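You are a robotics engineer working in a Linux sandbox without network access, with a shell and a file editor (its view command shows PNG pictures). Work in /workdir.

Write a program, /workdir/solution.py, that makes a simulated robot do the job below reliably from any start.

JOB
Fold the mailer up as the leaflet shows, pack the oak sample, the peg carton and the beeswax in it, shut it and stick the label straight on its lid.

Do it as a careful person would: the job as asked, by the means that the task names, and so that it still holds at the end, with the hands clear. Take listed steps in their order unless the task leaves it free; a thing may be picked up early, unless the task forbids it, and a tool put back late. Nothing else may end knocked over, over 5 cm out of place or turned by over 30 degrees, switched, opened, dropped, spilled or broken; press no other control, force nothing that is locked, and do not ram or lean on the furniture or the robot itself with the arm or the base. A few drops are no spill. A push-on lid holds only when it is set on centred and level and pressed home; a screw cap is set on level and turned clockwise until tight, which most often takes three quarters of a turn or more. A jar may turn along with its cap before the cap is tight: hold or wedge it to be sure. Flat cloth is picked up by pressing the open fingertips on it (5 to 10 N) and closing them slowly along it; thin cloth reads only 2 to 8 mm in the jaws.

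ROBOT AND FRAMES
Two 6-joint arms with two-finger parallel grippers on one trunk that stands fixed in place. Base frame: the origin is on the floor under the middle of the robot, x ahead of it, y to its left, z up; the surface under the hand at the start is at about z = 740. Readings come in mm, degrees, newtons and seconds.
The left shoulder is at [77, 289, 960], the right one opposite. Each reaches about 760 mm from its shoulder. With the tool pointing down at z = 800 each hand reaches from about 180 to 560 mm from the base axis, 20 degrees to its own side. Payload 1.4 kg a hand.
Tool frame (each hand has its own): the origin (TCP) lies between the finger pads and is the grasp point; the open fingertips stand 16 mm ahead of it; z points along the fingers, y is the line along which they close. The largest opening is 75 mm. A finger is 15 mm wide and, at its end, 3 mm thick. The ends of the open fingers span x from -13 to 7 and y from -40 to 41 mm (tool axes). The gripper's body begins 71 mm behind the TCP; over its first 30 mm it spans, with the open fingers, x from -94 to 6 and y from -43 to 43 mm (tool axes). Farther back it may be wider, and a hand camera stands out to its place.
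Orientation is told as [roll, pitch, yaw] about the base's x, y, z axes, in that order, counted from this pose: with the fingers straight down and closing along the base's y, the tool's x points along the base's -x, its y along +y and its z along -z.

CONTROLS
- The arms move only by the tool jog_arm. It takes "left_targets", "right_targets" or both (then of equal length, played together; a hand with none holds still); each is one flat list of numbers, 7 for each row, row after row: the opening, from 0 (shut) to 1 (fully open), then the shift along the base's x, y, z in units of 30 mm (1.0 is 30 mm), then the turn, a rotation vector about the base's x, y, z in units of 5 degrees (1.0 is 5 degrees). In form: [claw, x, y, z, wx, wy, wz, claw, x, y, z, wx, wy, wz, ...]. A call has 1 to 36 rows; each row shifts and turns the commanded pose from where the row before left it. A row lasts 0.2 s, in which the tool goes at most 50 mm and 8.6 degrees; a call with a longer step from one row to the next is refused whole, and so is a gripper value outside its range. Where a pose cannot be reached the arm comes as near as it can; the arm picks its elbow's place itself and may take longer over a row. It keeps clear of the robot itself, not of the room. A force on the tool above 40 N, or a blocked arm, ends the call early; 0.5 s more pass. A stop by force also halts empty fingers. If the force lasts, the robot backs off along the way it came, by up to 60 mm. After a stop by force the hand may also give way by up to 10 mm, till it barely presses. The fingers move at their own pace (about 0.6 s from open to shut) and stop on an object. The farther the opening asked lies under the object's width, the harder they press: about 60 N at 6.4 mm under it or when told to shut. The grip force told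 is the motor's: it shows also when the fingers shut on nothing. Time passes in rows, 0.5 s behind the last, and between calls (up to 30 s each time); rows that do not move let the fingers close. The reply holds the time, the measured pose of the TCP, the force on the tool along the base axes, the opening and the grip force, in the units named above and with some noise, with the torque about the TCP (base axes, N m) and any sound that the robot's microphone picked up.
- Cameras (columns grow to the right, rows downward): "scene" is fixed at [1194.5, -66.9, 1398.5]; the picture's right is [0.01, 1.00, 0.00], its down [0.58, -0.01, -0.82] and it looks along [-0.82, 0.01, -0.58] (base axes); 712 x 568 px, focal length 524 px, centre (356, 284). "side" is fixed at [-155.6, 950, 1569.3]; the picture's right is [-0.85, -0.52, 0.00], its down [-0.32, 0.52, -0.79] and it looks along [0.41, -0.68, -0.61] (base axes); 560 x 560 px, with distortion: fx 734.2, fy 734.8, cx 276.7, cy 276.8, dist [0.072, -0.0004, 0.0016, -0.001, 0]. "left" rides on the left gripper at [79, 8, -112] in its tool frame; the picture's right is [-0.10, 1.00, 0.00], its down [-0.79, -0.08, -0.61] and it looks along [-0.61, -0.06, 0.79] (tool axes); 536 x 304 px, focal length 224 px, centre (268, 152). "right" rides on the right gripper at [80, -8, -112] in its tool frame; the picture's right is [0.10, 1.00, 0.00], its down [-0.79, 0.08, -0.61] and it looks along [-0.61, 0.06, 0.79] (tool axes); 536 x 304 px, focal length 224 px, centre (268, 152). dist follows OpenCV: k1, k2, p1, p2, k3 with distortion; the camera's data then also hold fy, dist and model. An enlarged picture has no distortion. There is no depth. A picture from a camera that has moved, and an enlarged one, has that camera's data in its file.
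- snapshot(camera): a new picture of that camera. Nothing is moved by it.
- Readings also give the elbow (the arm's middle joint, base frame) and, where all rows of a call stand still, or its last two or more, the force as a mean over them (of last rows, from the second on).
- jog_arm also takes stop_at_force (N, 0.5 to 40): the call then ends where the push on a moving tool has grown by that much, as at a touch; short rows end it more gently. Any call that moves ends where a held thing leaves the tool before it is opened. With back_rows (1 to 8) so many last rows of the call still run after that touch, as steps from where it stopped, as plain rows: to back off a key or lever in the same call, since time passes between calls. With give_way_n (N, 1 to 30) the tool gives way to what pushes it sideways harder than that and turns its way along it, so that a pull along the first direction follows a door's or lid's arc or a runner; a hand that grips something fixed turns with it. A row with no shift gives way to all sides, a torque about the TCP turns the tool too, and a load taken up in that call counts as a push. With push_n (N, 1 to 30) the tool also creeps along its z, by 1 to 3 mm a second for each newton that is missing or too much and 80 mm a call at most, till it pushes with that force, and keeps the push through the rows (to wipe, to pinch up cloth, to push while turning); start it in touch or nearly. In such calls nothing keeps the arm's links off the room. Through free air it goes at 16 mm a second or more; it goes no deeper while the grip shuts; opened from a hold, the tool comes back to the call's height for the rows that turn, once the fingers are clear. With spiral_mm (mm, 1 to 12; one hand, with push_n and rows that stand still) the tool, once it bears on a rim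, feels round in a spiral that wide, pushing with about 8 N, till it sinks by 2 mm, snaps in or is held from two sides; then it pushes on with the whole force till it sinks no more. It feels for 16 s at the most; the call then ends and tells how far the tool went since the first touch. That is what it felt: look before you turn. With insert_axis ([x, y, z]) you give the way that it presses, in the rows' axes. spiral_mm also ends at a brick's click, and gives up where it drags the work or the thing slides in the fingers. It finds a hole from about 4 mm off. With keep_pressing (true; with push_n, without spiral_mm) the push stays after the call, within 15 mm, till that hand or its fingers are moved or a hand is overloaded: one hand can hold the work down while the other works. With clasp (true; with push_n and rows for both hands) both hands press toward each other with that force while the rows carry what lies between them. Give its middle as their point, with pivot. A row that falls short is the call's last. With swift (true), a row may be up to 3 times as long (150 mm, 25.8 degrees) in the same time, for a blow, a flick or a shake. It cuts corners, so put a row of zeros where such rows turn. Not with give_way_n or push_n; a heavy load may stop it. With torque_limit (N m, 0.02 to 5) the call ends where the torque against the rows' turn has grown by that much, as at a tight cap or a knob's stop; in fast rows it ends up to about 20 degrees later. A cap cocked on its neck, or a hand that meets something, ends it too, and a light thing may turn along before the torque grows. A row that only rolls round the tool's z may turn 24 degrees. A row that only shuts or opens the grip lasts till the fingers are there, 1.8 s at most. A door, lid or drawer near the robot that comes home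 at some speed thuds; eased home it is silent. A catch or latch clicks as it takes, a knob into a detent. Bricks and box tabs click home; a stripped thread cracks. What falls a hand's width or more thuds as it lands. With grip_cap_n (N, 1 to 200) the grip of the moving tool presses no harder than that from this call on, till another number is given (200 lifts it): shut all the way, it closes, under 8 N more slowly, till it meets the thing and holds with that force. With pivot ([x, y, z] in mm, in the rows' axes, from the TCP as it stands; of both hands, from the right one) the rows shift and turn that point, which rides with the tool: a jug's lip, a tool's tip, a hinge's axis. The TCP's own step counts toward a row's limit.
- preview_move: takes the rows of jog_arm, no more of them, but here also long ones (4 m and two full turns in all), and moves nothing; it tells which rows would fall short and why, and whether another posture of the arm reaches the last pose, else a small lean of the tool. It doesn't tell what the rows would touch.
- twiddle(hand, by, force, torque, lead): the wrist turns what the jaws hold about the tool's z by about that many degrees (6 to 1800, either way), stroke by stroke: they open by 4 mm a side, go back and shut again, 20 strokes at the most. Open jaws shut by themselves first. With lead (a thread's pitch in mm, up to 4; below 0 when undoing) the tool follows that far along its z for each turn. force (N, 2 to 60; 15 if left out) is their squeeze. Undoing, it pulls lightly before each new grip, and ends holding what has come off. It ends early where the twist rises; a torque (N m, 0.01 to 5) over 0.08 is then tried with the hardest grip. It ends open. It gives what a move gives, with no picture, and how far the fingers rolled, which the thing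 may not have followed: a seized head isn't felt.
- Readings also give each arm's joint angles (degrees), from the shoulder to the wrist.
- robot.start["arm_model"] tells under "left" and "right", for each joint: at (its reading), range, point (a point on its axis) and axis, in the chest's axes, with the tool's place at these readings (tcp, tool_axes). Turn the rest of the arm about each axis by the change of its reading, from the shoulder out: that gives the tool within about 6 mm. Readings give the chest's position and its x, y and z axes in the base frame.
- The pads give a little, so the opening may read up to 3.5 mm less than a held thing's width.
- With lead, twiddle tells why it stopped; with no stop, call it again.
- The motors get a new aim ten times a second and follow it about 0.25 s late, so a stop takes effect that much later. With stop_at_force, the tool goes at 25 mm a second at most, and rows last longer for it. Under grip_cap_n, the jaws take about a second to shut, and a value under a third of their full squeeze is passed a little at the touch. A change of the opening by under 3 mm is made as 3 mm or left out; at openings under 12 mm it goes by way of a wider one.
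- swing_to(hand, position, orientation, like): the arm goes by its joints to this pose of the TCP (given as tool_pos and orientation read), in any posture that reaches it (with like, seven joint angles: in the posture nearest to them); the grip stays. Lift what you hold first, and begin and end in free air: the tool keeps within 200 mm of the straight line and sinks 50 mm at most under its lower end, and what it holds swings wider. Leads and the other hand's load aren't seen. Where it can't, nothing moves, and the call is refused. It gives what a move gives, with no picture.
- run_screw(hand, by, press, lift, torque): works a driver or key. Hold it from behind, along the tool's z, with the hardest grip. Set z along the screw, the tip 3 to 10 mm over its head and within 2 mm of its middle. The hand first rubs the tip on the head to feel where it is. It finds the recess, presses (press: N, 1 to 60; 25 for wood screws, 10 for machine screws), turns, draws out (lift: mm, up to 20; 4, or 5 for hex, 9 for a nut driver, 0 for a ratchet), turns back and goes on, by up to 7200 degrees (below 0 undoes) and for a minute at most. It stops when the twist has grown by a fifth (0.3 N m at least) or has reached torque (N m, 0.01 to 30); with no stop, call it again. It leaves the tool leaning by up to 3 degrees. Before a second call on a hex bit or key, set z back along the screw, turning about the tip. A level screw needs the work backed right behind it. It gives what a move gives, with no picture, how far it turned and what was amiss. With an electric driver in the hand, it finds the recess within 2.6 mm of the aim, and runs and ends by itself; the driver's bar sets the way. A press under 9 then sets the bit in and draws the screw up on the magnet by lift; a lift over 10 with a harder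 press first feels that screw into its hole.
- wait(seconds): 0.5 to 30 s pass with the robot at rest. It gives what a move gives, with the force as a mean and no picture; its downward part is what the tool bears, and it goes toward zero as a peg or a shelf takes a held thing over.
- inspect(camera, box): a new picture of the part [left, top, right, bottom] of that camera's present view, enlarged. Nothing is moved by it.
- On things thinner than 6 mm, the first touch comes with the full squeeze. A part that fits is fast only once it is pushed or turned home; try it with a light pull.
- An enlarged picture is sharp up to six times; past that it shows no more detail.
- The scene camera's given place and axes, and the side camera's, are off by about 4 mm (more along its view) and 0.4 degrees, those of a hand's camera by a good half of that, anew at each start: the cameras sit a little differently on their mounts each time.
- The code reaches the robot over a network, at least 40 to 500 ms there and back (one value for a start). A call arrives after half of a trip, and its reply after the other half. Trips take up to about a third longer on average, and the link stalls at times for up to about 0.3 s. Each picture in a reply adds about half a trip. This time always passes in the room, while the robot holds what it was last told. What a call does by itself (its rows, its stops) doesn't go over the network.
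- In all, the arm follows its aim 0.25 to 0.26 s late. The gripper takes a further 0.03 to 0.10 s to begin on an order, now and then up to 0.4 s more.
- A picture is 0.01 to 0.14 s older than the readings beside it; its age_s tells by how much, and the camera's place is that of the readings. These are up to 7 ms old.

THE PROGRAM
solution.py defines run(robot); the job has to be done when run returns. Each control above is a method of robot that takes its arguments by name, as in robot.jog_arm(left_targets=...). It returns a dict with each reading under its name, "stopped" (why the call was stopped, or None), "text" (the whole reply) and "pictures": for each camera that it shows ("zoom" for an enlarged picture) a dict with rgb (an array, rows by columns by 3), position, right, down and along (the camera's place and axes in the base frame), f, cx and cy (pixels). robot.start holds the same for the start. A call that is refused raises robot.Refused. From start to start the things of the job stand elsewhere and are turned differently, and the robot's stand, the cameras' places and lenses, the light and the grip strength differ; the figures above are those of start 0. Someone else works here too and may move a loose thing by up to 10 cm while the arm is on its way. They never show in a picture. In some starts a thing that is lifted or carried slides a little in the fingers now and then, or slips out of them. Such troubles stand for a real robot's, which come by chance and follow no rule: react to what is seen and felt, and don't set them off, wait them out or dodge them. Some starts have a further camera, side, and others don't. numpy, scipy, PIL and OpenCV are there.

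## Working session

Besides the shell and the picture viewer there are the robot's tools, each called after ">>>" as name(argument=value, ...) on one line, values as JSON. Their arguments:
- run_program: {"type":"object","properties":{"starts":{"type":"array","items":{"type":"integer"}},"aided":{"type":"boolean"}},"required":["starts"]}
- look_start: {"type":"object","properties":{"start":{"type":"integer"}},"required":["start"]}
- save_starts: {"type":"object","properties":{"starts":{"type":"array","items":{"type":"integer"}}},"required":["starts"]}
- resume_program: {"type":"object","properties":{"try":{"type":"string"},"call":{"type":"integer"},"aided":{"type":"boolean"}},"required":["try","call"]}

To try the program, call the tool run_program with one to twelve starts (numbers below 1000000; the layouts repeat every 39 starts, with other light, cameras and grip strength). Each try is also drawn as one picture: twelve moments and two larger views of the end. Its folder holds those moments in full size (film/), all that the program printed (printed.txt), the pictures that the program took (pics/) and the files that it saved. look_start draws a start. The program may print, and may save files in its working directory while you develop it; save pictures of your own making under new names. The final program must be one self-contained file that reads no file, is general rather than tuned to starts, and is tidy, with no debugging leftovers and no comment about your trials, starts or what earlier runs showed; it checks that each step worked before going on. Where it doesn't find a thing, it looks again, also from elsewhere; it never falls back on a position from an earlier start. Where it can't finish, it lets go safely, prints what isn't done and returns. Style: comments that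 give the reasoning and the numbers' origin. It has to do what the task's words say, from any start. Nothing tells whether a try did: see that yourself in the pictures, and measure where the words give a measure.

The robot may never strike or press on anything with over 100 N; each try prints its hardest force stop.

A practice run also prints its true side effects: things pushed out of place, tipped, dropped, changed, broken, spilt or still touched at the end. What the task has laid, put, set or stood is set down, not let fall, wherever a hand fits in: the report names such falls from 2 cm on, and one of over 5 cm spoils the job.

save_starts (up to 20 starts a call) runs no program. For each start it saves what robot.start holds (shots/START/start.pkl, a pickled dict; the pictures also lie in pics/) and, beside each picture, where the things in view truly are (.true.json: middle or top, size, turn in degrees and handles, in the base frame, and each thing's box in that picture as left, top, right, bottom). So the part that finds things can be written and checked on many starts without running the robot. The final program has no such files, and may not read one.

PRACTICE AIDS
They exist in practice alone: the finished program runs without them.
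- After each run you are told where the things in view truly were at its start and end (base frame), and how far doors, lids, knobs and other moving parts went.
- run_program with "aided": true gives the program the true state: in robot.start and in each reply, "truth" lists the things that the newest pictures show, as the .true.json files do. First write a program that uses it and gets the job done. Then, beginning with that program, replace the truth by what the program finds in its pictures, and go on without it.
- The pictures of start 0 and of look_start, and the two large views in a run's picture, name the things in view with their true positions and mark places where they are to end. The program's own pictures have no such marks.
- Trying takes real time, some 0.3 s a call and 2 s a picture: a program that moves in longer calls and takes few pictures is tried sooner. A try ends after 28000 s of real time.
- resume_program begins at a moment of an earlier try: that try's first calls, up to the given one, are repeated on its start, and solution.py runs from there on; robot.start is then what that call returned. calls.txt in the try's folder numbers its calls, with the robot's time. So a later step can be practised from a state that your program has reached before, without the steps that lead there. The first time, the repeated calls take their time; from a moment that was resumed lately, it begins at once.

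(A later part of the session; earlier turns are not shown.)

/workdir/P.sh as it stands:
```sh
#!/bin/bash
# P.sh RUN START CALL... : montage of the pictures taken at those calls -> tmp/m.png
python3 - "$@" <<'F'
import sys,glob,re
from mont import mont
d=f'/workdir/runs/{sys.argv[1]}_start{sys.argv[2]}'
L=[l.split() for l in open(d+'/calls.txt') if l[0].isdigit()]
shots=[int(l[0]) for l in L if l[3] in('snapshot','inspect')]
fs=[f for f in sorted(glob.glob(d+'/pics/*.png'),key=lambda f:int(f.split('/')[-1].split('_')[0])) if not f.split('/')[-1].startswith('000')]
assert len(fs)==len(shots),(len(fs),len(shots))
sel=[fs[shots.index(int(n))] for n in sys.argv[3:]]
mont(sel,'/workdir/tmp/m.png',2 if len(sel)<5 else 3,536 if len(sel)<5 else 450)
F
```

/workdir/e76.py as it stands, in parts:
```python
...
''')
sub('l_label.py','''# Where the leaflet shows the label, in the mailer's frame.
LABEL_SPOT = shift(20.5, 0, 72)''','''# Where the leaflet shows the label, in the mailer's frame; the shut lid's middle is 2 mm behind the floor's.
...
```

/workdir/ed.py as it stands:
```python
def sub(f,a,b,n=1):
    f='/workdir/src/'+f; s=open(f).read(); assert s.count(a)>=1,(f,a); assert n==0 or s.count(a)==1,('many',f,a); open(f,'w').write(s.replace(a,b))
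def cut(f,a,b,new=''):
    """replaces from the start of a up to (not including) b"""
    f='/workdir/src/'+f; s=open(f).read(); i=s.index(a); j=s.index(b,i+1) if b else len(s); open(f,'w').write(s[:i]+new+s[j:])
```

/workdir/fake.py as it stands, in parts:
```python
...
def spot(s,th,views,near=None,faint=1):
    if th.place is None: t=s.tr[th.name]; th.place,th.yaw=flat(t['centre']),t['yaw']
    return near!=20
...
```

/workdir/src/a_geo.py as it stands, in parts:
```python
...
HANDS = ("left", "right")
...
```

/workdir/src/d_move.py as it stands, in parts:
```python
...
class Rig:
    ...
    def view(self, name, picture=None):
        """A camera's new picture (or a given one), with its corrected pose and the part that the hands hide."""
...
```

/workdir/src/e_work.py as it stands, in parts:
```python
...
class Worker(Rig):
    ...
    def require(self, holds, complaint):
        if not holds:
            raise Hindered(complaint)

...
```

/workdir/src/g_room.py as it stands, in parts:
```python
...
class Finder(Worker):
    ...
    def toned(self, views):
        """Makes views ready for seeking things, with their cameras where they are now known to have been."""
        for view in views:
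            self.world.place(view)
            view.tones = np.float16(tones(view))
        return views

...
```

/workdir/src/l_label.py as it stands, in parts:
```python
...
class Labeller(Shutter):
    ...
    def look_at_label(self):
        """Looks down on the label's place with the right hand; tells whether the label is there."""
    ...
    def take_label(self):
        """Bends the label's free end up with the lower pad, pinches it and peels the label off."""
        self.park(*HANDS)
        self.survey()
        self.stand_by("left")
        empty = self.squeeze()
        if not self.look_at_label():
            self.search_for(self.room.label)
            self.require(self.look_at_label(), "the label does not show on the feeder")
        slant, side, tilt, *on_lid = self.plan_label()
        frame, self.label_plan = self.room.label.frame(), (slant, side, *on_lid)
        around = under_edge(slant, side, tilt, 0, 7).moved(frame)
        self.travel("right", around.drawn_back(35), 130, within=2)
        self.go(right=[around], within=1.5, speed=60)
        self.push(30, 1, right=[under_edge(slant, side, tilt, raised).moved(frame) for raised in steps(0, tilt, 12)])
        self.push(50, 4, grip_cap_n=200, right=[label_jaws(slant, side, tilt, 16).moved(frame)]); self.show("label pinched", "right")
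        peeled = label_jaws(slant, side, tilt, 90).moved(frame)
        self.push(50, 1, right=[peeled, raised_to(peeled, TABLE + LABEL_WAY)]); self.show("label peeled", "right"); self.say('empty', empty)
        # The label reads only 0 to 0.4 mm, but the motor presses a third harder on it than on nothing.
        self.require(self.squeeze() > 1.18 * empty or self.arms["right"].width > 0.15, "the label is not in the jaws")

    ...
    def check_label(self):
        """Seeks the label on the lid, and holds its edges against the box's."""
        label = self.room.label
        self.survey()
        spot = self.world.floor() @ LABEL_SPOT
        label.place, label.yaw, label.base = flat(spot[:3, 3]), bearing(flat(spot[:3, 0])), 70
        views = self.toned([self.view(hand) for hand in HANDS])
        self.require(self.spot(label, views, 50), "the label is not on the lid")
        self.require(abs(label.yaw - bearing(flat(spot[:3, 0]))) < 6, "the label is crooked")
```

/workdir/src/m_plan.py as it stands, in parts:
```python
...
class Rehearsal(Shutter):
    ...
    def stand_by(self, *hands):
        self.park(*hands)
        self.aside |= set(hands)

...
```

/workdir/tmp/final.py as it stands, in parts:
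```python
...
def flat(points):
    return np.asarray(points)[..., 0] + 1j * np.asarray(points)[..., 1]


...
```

View /workdir/runs/083_start196/film.png

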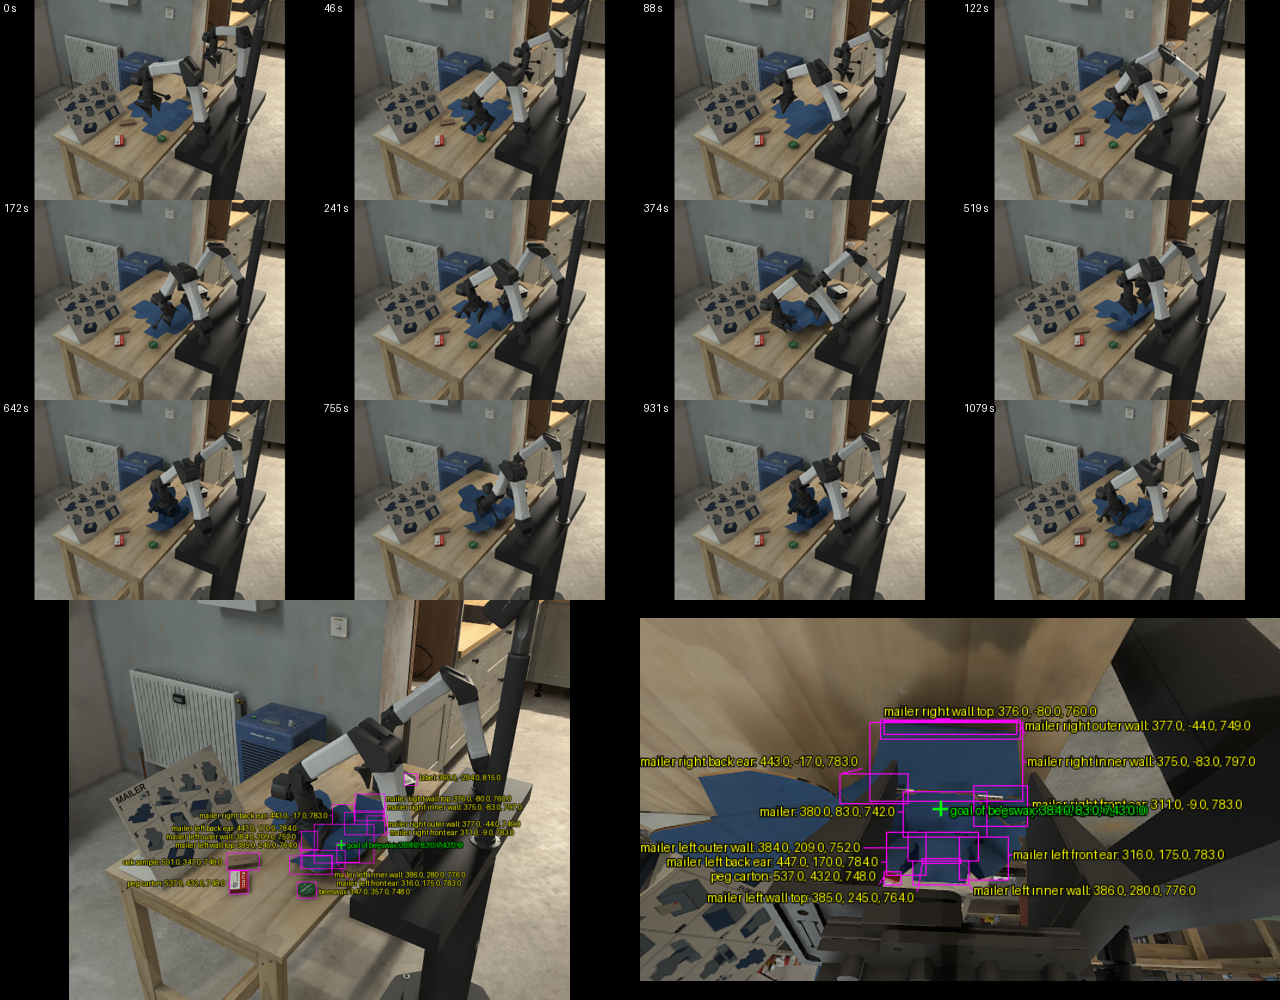

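```bash
cd /workdir; grep -c . runs/083_start196/calls.txt; grep snapshot runs/083_start196/calls.txt | awk '$2>380{printf "%s:%s ",$1,int($2)}'; echo; sed -n 1,3p runs/083_start196/calls.txt; cat mont.py; cat src/y_dev.py
```

```text
634
250:397 251:397 256:404 257:404 270:429 271:430 289:468 290:468 297:483 298:483 308:504 309:505 319:525 320:525 325:534 326:534 332:547 333:548 342:568 343:568 348:580 349:580 361:603 362:604 369:616 370:617 385:644 386:645 400:672 401:672 416:700 417:700 419:703 420:703 422:705 423:705 425:707 426:708 431:715 432:715 444:741 445:741 450:755 451:755 462:782 463:782 472:797 473:797 489:826 490:826 492:828 493:828 495:831 496:831 498:833 499:833 505:842 506:842 517:866 518:866 522:876 523:876 532:895 533:896 540:908 541:908 555:934 556:934 558:936 559:937 561:939 562:939 564:941 565:941 581:973 587:987 588:987 602:1018 603:1019 609:1031 610:1032 622:1055 623:1055 629:1071 630:1071 
1 3.8 s jog_arm
2 4.0 s snapshot
3 4.3 s snapshot
import sys
from PIL import Image, ImageDraw
def mont(files,out,cols=3,w=None):
    ims=[Image.open(f).convert('RGB') for f in files]
    if w: ims=[i.resize((w,int(i.height*w/i.width)),Image.LANCZOS) for i in ims]
    W=max(i.width for i in ims);H=max(i.height for i in ims)
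    rows=(len(ims)+cols-1)//cols
    M=Image.new('RGB',(W*min(cols,len(ims)),H*rows))
    for k,i in enumerate(ims):
        M.paste(i,(W*(k%cols),H*(k//cols)))
        ImageDraw.Draw(M).text((W*(k%cols)+3,H*(k//cols)+3),files[k].split('/')[-1],fill=(255,255,0))
    M.save(out)
if __name__=='__main__':
    out=sys.argv[1];cols=int(sys.argv[2]);w=int(sys.argv[3])
    mont(sys.argv[4:],out,cols,w or None)


import resource, pickle, os, copy, time, traceback, glob, re
np.set_printoptions(precision=1, suppress=True, linewidth=200)
FAKE = os.environ.get('V'); NUMBER = int(FAKE or re.findall(r'start(\d+)', os.getcwd())[-1])
class Stub:
    def __init__(s, robot, start): s.robot, s.start = robot, start
    def __getattr__(s, k): return getattr(s.robot, k)
def freeze(o):
    if isinstance(o, (Room, Plan, Thing)): return ('#', type(o).__name__, freeze(o.__dict__))
    if callable(o): return ('#', 'fn', o.__name__)
    return {k: freeze(v) for k, v in o.items()} if isinstance(o, dict) else [freeze(v) for v in o] if isinstance(o, list) else o
def thaw(o):
    if isinstance(o, tuple) and o[:1] == ('#',):
        if o[1] == 'fn': return globals()[o[2]]
        r = object.__new__(globals()[o[1]]); r.__dict__.update(thaw(o[2])); return r
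    return {k: thaw(v) for k, v in o.items()} if isinstance(o, dict) else [thaw(v) for v in o] if isinstance(o, list) else o
TOP = globals().get('Packer', Folder)
class Dev(TOP):
    def __init__(s, robot):
        s.n = 0; s.tr = {}; s.fits = []; s.out = open('log.txt', 'a'); s.clock = 0; s.done = None; s.fresh = []; c = None; now = robot.start
        if now['clock'] > 1:
            f = min(glob.glob(f'/workdir/ckpt/{NUMBER}_*.pkl'), key=lambda f: (round(abs(float(f[:-4].split('_')[-1]) - now['clock']), 1), -os.path.getmtime(f)))
            c = pickle.load(open(f, 'rb')); robot = Stub(robot, c.get('start') or pickle.load(open(f'/workdir/ckpt/start{NUMBER}.pkl', 'rb'))); s.say('resumed', f, now['clock'])
        s.upd(robot.start); s.cams = {k: View(v) for k, v in robot.start['pictures'].items() if k not in HANDS}
        super().__init__(robot)
        if c:
            s.__dict__.update(thaw(c['dev'])); s.world.__dict__.update(c['world'])
            for h, a in s.arms.items():
                a.__dict__.update(c[h]); a.aim = Aim(**c[h + 'aim']); a.read(now)
        fit = s.world.fit
        def logged(views, *a, **o):
            w = s.world; g = fit(views, *a, **o)
            if s.done: s.say(f'   look {s.n} {g[0]}/{g[1]}', w.x[w.at['mailer']], ' '.join(f'{s.short(k)}={a:.0f}' for k, a in w.angles().items() if abs(a) > 1.5), '|', s.state())
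            return g
        s.world.fit = logged
    def reckon(s, views, ranges, slid):
        vs = []
        for v in views:
            v = copy.copy(v); v.rgb = v.rgb.clip(0, 255).astype(np.uint8); v.tones = None; vs.append(v.__dict__)
        w = s.world; rec = dict(n=s.n, views=vs, x0=w.x.copy(), P0=w.P.copy(), seen=dict(w.last_seen_at), ranges=ranges, slid=slid, mounts=w.mounts, truth={k: s.tr[k] for k in s.fresh}, old=dict(s.tr))
        try: super().reckon(views, ranges, slid)
        finally: s.dump(dict(rec, x=w.x.copy()))
    def checkpoint(s, name):
        s.done = name
        if FAKE: return
        s.call('wait', seconds=0.5)
        f = f'/workdir/ckpt/start{NUMBER}.pkl'
        if not os.path.exists(f): pickle.dump(s.robot.start, open(f, 'wb'))
        c = dict( dev=freeze({k: v for k, v in s.__dict__.items() if k in ('n', 'tr', 'done') + KEEP}), world={k: v for k, v in s.world.__dict__.items() if k not in ('chains', 'fit')})
        for h, a in s.arms.items(): c[h] = {k: v for k, v in a.__dict__.items() if k not in ('world', 'chain', 'aim')}; c[h + 'aim'] = a.aim.__dict__
        pickle.dump(c, open(f'/workdir/ckpt/{NUMBER}_{name.replace(" ", "-")}_{s.clock}.pkl', 'wb')); s.say(f'== {name} done at call {s.n} t={s.clock:.0f}')
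    def upd(s, r):
        for t in r.get('truth', []): s.tr[t['name']] = t
        if 'truth' in r: s.fresh = [t['name'] for t in r['truth']]
        s.clock = r.get('clock', s.clock)
        if 'left_grip_force' in r: s.last = r
    def call(s, tool, **a):
        r = super().call(tool, **a); s.n += 1; s.upd(r)
        if tool in ('jog_arm', 'swing_to', 'wait'):
            extra = [l for l in r['text'].split('\n') if not any(l.startswith(k) for k in ('clock', 'left_', 'right_', 'chest', 'left joints allow', 'right joints allow', 'stops so far'))]
            extra += [(k, v) for k, v in r.items() if k not in s.robot.start and k != 'truth' and not k.startswith(HANDS)]
            if extra: s.say('  ', s.n, extra)
        return r
    def say(s, *a): print(*a, file=s.out, flush=True)
    def short(s, k): return ''.join(w[0] for w in k.split()) if ' ' in k else k[:2]
    def now(s, k, default=0): return s.tr.get('mailer ' + k, {}).get('now', default)
    def zoom(s, name, P, half):
        v = s.cams[name]; p = v.project(P); h = half * v.f[0] / v.depth(P)
        return s.call('inspect', camera=name, box=[int(p[0] - h), int(p[1] - h), int(p[0] + h), int(p[1] + h)])
    def peek(s, half=200):
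        for n in s.cams: s.zoom(n, s.world.floor()[:3, 3] + (0, 0, 50), half)
    def state(s):
        m = s.tr.get('mailer')
        return ("M=%.0f,%.0f,%.0f,%.0f,%.0f " % (*m['centre'], m['yaw'], m['tilt']) if 'mailer' in s.fresh else '') + ' '.join(s.short(n[7:]) + f"={s.tr[n]['now']:.0f}" for n in s.fresh if abs(s.tr[n].get('now', 0)) >= 1.5)
    def show(s, tag, *hs):
        B = inverse(s.world.floor()); out = f"{s.n} t={s.clock:.0f} {tag}:"
        for h in hs:
            a = s.arms[h]; p = apply(B @ a.tool(), a.aim.at)
            out += f" {h[0]} {np.round(p).astype(int)} err{np.round(p - apply(B @ a.aim.tool, a.aim.at)).astype(int)} w{a.width:.1f} g{s.last[h + '_grip_force']:.0f} F{np.round(B[:3, :3] @ a.force).astype(int)}"
        s.say(out, s.state())
    def seen(s, th, score, place, yaw):
        t = s.tr.get(th.name); e = ''
        if t: e = 'err %.1f %.1f %.1f z=%.0f tilt=%.0f%s' % ((place - flat(t['centre'])).real, (place - flat(t['centre'])).imag, 0 if th.corner else (yaw - t['yaw'] + 90) % 180 - 90, t['centre'][2], t['tilt'], '' if th.name in s.fresh else ' old')
        s.say(f'   seen {s.n} {th.name} {score:.2f} {place:.0f} {yaw:.0f}', e)
    def dump(s, fit):
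        with open('fits.pkl', 'ab') as f: pickle.dump(fit, f)
    def save(s):
        pickle.dump(dict(start={k: v for k, v in s.robot.start.items() if k != 'pictures'}), open('log.pkl', 'wb'))
KEEP = ('room', 'lies', 'clicks', 'curled')
def run(robot):
    t0 = time.time(); d = Dev(robot); todo = stages(d); names = [n for n, _ in todo]
    try:
        for name, step in todo[names.index(d.done) + 1 if d.done else 0:]:
            step(); d.checkpoint(name)
    except Exception as e: d.say('FAILED', name, traceback.format_exc() if not isinstance(e, Hindered) else e)
    d.say('END', d.n, d.clock, 'cpu', round(time.process_time()), 'wall', round(time.time() - t0), 'MB', resource.getrusage(0).ru_maxrss // 1000)
    d.save()
```

```bash
cd /workdir; cmp solution.py bak/solution_083.py && echo same; ./P.sh 083 196 369 370 385 386 400 401 416 417 419 420 425 426
```

```text
same
```

View /workdir/tmp/m.png

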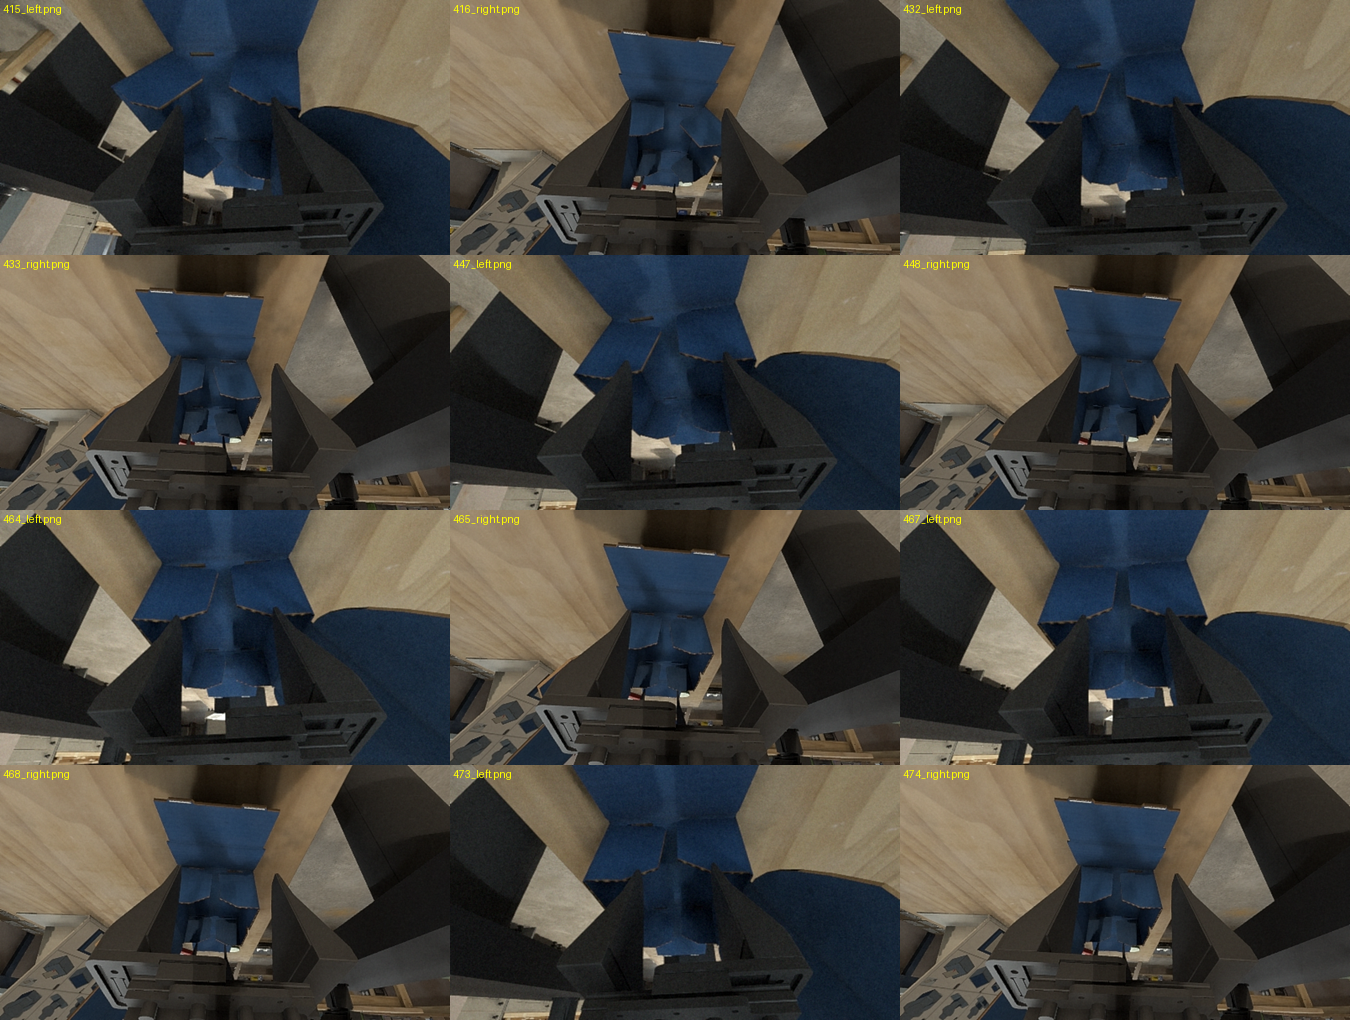

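```bash
cd /workdir; ./P.sh 083 196 431 432 472 473 498 499 505 506 564 565 587 588
```

```text
(no output)
```

View /workdir/tmp/m.png

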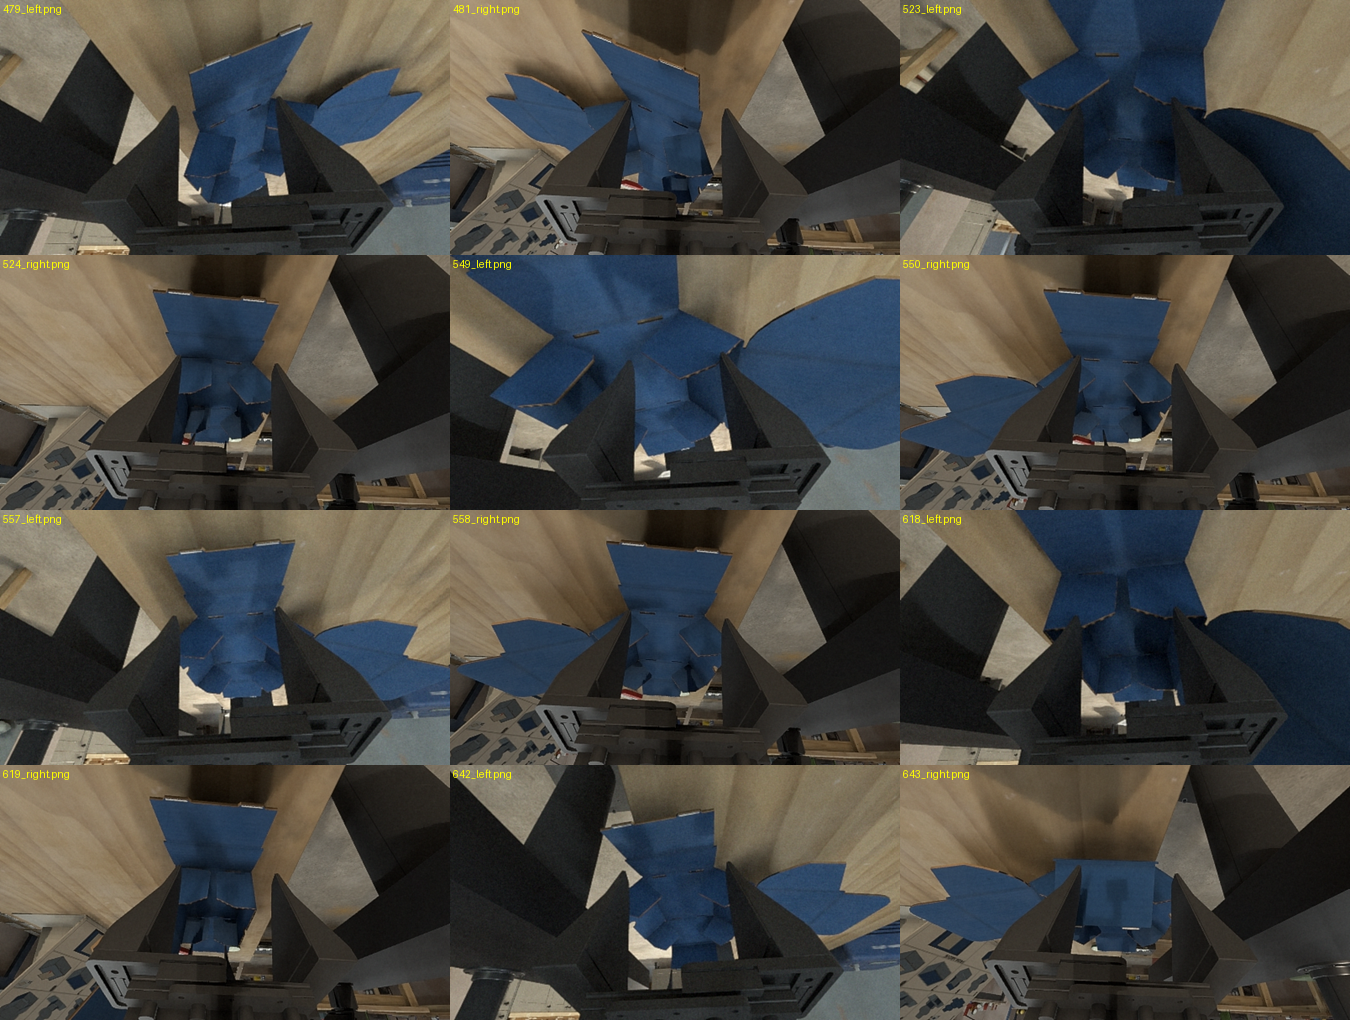

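```bash
cd /workdir; cat src/f_find.py; cat mk.sh; cat final.py | head -60; cat src/z_exp.py
```

```text
# ---------------------------------------------------------------- finding things

# Places on the table are complex numbers, x + iy.

def flat(points):
    return np.asarray(points)[..., 0] + 1j * np.asarray(points)[..., 1]


def solid(places, z):
    return np.stack(np.broadcast_arrays(np.real(places), np.imag(places), z), -1)


def bearing(z):
    return np.degrees(np.angle(z))


def heading(degrees):
    return np.exp(1j * np.radians(degrees))


def grid(middle, half_x, half_y, cell):
    return middle + np.arange(-half_x, half_x + 0.1, cell)[:, None] + 1j * np.arange(-half_y, half_y + 0.1, cell)


def ramp(x, zero, one):
    return np.clip((x - zero) / (one - zero), 0, 1)


# The grid covers all that the arms can reach, and the table's side edges.
CELL = 4
TABLE_GRID = grid(500, 400, 720, CELL)


def sample(view, image, places, z):
    """What an image of a view shows of places at the height z; not a number where it shows nothing of them."""
    points = solid(places, z)
    pixels = view.project(points)
    pixels[view.depth(points) < 30] = -9
    values = pick(image, pixels)
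    values[pick(np.float32(view.hidden), pixels) > 0] = np.nan
    return values


def tones(view):
    """The logarithms of brightness, red over green and green over blue, each counted from the table's own.
    That takes out the light and the camera's cast. The wood has about 0.22 of red over green."""
    red, green, blue = np.log(cv2.GaussianBlur(view.rgb, (0, 0), 0.7) + 3).transpose(2, 0, 1)
    image = np.dstack([green, red - green, green - blue])
    seen = sample(view, image, grid(450, 200, 500, 10), TABLE).reshape(-1, 3)
    wood = seen[(np.abs(seen[:, 1] - 0.22) < 0.17) & (seen[:, 2] > 0.12) & (seen[:, 1] + seen[:, 2] > 0.25)]
    return (image - (np.median(wood, 0) if len(wood) > 30 else np.nan)).transpose(2, 0, 1)


def mosaic(views, looks, places, z, sharpness=2):
    """The mean of a look over all views, at places; near and steep views count most. Returns their number, too."""
    total, weights, count = 0, 1e-9, 0
    for view in views:
        values = sample(view, np.float32(looks(*np.float32(view.tones))), places, z)
        rise = view.camera[2, 3] - z
        weight = (view.f[0] * rise / (np.abs(places - flat(view.camera[:3, 3])) ** 2 + rise ** 2)) ** sharpness
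        seen = np.isfinite(values)
        total, weights, count = total + np.nan_to_num(values) * weight, weights + weight * seen, count + seen
    return np.float32(total / weights), count


# Looks go from 0 to 1; each ramp lies between the tones that the pictures show on the thing and those round it.
# Sheen takes redness and yellowness from the table in the ratio 0.6, so red - 0.6 yellow is a hue.
def looks_like_table(light, red, yellow):
    return ramp(np.abs(red), 0.08, 0.05) * ramp(np.abs(yellow), 0.13, 0.08) * ramp(light, -1.1, -0.8)


def looks_unlike_card(light, red, yellow):
    return ramp(red + yellow, -0.7, -0.4)


def looks_like_paper(light, red, yellow):
    return ramp(light, -0.7, -0.2) * ramp(yellow, -0.06, -0.14) * ramp(red + yellow, -0.9, -0.7)


def looks_like_oak(light, red, yellow):
    return ramp(red - 0.6 * yellow, 0.02, 0.07) * ramp(light, 0.1, -0.1) - 2 * ramp(red, 0.2, 0.35)


def looks_like_carton(light, red, yellow):
    return ramp(red, 0.2, 0.35) * 1.3 + 0.7 * looks_like_paper(light, red, yellow)


def looks_like_wax(light, red, yellow):
    return ramp(red - 0.6 * yellow, -0.06, -0.18) * ramp(yellow, -0.3, -0.18)


def looks_like_label(light, red, yellow):
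    return 0.7 * looks_like_paper(light, red, yellow) + 0.5 * ramp(light, -1.2, -0.3)


class Thing:
    """Something with a known outline: its size, its corners' radius, its look, the least score that counts as a find
    (halfway between what the thing and what the rest of the table score), and where it was last found."""

    def __init__(self, name, size, corner, looks, least, base=0.0):
        self.name, self.size, self.corner, self.looks, self.least = name, np.array(size), corner, looks, least
        self.place, self.yaw, self.base = None, 0.0, base

    def frame(self):
        return shift(self.place.real, self.place.imag, TABLE + self.base) @ spin(Z, self.yaw)

    def beyond(self, places, place, yaw):
        """How far outside of the outline places are."""
        local = (places - place) / heading(yaw)
        x, y = np.abs(local.real) - self.size[0] / 2 + self.corner, np.abs(local.imag) - self.size[1] / 2 + self.corner
        return np.hypot(np.maximum(x, 0), np.maximum(y, 0)) + np.minimum(np.maximum(x, y), 0) - self.corner

    def pattern(self, places, place, yaw, blur):
        """Weights that give 1 for a look that is 1 inside of the outline and 0 round it."""
        beyond = self.beyond(places, place, yaw)
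        weights = -beyond * np.exp(-(beyond / blur) ** 2 / 2)
        inside = beyond < 0
        return np.float32(np.where(inside, weights / weights[inside].sum(), -weights / weights[~inside].sum()))

    def seek(self, views, likely):
        """The best match, with the places of the table's grid weighted by `likely`: its score, place and yaw."""
        level = TABLE + self.base + self.size[2] / 2
        image = mosaic(views, self.looks, TABLE_GRID, level, 1)[0]
        found = []
        for yaw in range(0, 180 if self.corner < 20 else 1, 9):
            scores = cv2.filter2D(image, -1, self.pattern(grid(0, 76, 76, CELL), 0, yaw, 8)) * likely
            found.append((scores.max(), yaw, TABLE_GRID.flat[scores.argmax()]))
        score, yaw, place = max(found, key=lambda match: match[0])
        places = grid(place, 80, 80, 1.25)
        image = mosaic(views, self.looks, places, level)[0]
        blur, first = 5 if self.size[2] else 2.5, np.array([place.real, place.imag, yaw])
        x, y, yaw = minimize(lambda p: -np.sum(image * self.pattern(places, p[0] + 1j * p[1], p[2], blur)), first,
                             method="Nelder-Mead", options=dict(
                                 initial_simplex=first + np.r_[[NOTHING], 3 * np.eye(3)], xatol=0.1, fatol=1e-3)).x
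        return score, x + 1j * y, yaw


def seek_blank(views):
    """Slides and turns the flat blank's outline, 57 cells of 6 mm each way, over the blue that the views show.
    Returns how well it matches (at most 1), and its x, y and yaw."""
    places = grid(400, 552, 648, 6)
    red, _, blue = np.moveaxis([sample(view, view.rgb, places, TABLE + CARD) for view in views], -1, 0)
    votes = np.float32(np.tanh((blue > 1.45 * red + 3).sum(0) - (red > 1.2 * blue + 3).sum(0)))
    found = []
    for yaw in range(-180, 180, 4):
        inside = np.float32(owner_at(solid(grid(0, 342, 342, 6) / heading(yaw), 0)) > 0)
        pattern = 2 * inside - cv2.dilate(inside, np.ones((9, 9)))
        _, top, _, (j, i) = cv2.minMaxLoc(cv2.matchTemplate(votes, pattern, cv2.TM_CCORR))
        found.append((top / np.abs(pattern).sum(), places[i + 57, j + 57].real, places[i + 57, j + 57].imag, yaw))
    return max(found)


def the_goods():
    """In the task's order. The sizes, like the label's and its feeder's height, are the articles' nominal ones."""
    return [Thing("oak sample", (95, 52, 16), 0, looks_like_oak, 0.35),
            Thing("peg carton", (85, 50, 16), 0, looks_like_carton, 0.48),
            Thing("beeswax", (54, 54, 17), 27, looks_like_wax, 0.35)]


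def the_label():
    return Thing("label", (76, 100, 0), 0, looks_like_label, 0.47, 75)
#!/bin/bash
# usage: mk.sh [experiment file] -> solution.py
cd /workdir; cat src/[a-y]_*.py ${1:-src/z_exp.py} > solution.py; python3 -m py_compile solution.py
"""Builds the final file: the sources without the development hooks, and the final run()."""
import glob, re, sys, py_compile
text = ''.join(open(f).read() for f in sorted(glob.glob('/workdir/src/[a-x]_*.py')))
text = text.replace("\n    def show(self, *_):\n        pass\n", "")
text = re.sub(r"(; self\.(show|say|seen)\(.*\))$", "", text, flags=re.M)
text = re.sub(r"^ +self\.(show|say|seen)\(.*\)\n", "", text, flags=re.M)
assert not re.search(r"\.(show|say|seen)\(|truth", text), re.findall(r".*(?:\.(?:show|say|seen)\(|truth).*", text)
out = sys.argv[1] if len(sys.argv) > 1 else '/workdir/tmp/final.py'
open(out, 'w').write(text)
py_compile.compile(out, doraise=True)
print(out, text.count('\n'), 'lines')
def stages(d):
    return d.agenda()
```

```bash
cd /workdir; grep -n "def spot\|def steady_view\|def toned\|def stand_by\|def search_for" -A16 src/g_room.py src/d_move.py | cut -d- -f3- | cut -c1-150 | head -110; python3 - <<'E'
import json,glob
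print(sorted(glob.glob('/workdir/runs/083_start199/*')))
E
```

```text
src/g_room.py:205:    def stand_by(self, *hands):
        """Takes hands up and out to their own sides, the farther if the mailer lies that way."""
        for hand in hands:
            out = 330 + np.clip(SIDE[hand] * self.world.floor()[1, 3], 0, 150)
            aside = self.overhead(hand, 330, out, 880, 120, (0, 15))
            if np.abs(between(self.arms[hand].aim.tool, aside.tool)).max() > 1:
                self.travel(hand, aside, 105)

    def overhead(self, hand, x, y, z, camera, lean):
        return aim((x, y * SIDE[hand], z), camera * SIDE[hand], (lean[0], lean[1] * SIDE[hand]), OPEN)

    def look_from(self, spot, hands=HANDS):
        self.go(**{hand: [self.overhead(hand, *spot)] for hand in hands})
        return [self.view(hand) for hand in hands]

src/g_room.py:220:    def toned(self, views):
        """Makes views ready for seeking things, with their cameras where they are now known to have been."""
        for view in views:
            self.world.place(view)
            view.tones = np.float16(tones(view))
        return views

    def learn_from(self, views):
        """Fits the cameras to the flat blank one by one, and undoes what doesn't fit. At first a wrist may be off by
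        7 degrees, which is farther than edges are sought; then the silhouette has to be matched first."""
        world = self.world
        for view in sorted(views, key=lambda view: view.name in HANDS):
            before = world.x.copy(), world.P.copy()
            tries = [(FITS, *before)]
            for joints in [[]] + [world.at[hand, "joints"][3:] for hand in HANDS if hand == view.name]:
                world.x, world.P = before[0].copy(), before[1].copy()
                world.search([view], [([k], world.x[k] + np.linspace(-9, 9, 13)[:, None]) for k in joints])

src/g_room.py:276:    def spot(self, thing, views, near=None, faint=1.0):
        """Notes where the views show a thing, within `near` mm of its last place or anywhere; tells whether they do.
        For a match that confirms the last find, the share `faint` of the least score is enough."""
        away = np.abs(TABLE_GRID - thing.place) / near if near else 0
        score, place, yaw = thing.seek(views, self.room.free_for(thing) * (away < 1) * (1 - 0.25 * away ** 2)); self.seen(thing, score, place, yaw)
        turn = 0 if thing.corner else (yaw - thing.yaw + 90) % 180 - 90
        found = score > thing.least * (faint if near and abs(place - thing.place) < 12 and abs(turn) < 6 else 1)
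        if found:
            thing.place, thing.yaw = place, thing.yaw + turn
        return found

src/g_room.py:287:    def search_for(self, thing):
        """Looks for a thing all over the table: from new places first, then from the first ones again."""
        self.stand_by(*HANDS)
        views = self.toned([self.view(name) for name in self.fixed])
        for spots in (MORE_LOOKOUTS, LOOKOUTS[:4]):
            for spot in spots:
                views += self.toned(self.look_from(spot))
            if self.spot(thing, views):
                return
        raise Hindered(f"the {thing.name} was not found")

src/d_move.py:265:    def steady_view(self, hand):
        """A nearly straight arm goes on settling for a second, by degrees that the readings don't show."""
        self.arms[hand].read(self.call("wait", seconds=1.2))
        return self.view(hand)

    def view(self, name, picture=None):
        """A camera's new picture (or a given one), with its corrected pose and the part that the hands hide."""
        view = View(picture or self.call("snapshot", camera=name)["pictures"][name])
        view.name = name
        if name in HANDS:
            view.q, view.way = self.arms[name].q, self.arms[name].way
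        self.world.place(view)
        view.hidden = np.maximum(*(hand_mask(view, arm.tool(), arm.width) for arm in self.arms.values()))
        return view
['/workdir/runs/083_start199/calls.txt', '/workdir/runs/083_start199/film', '/workdir/runs/083_start199/film.png', '/workdir/runs/083_start199/pics', '/workdir/runs/083_start199/printed.txt', '/workdir/runs/083_start199/solution.py']
```

```bash
cd /workdir; python3 - <<'E'
from ed import *
sub('l_label.py','''        """Seeks the label on the lid, and holds its edges against the box's."""''','''        """Holds the label's edges against the box's. The parked cameras see the lid too flat for that."""''')
sub('l_label.py','''        views = self.toned([self.view(hand) for hand in HANDS])
        self.require(self.spot(label, views, 50), "the label is not on the lid")
''','''        self.stand_by("left")
        shows = self.look_at_label()
        self.stand_by("right")
        self.require(shows and abs(label.place - flat(spot[:3, 3])) < 50, "the label is not on the lid")
''')
E
export OMP_NUM_THREADS=1; ./mk.sh && V=9 timeout 550 python3 fake.py 9 | cut -c1-160 | grep -E "TROUBLE|END|Err|FAIL"
```

```text
END 573 1014.8000000000004 cpu 37 wall 36 MB 473 < 
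```

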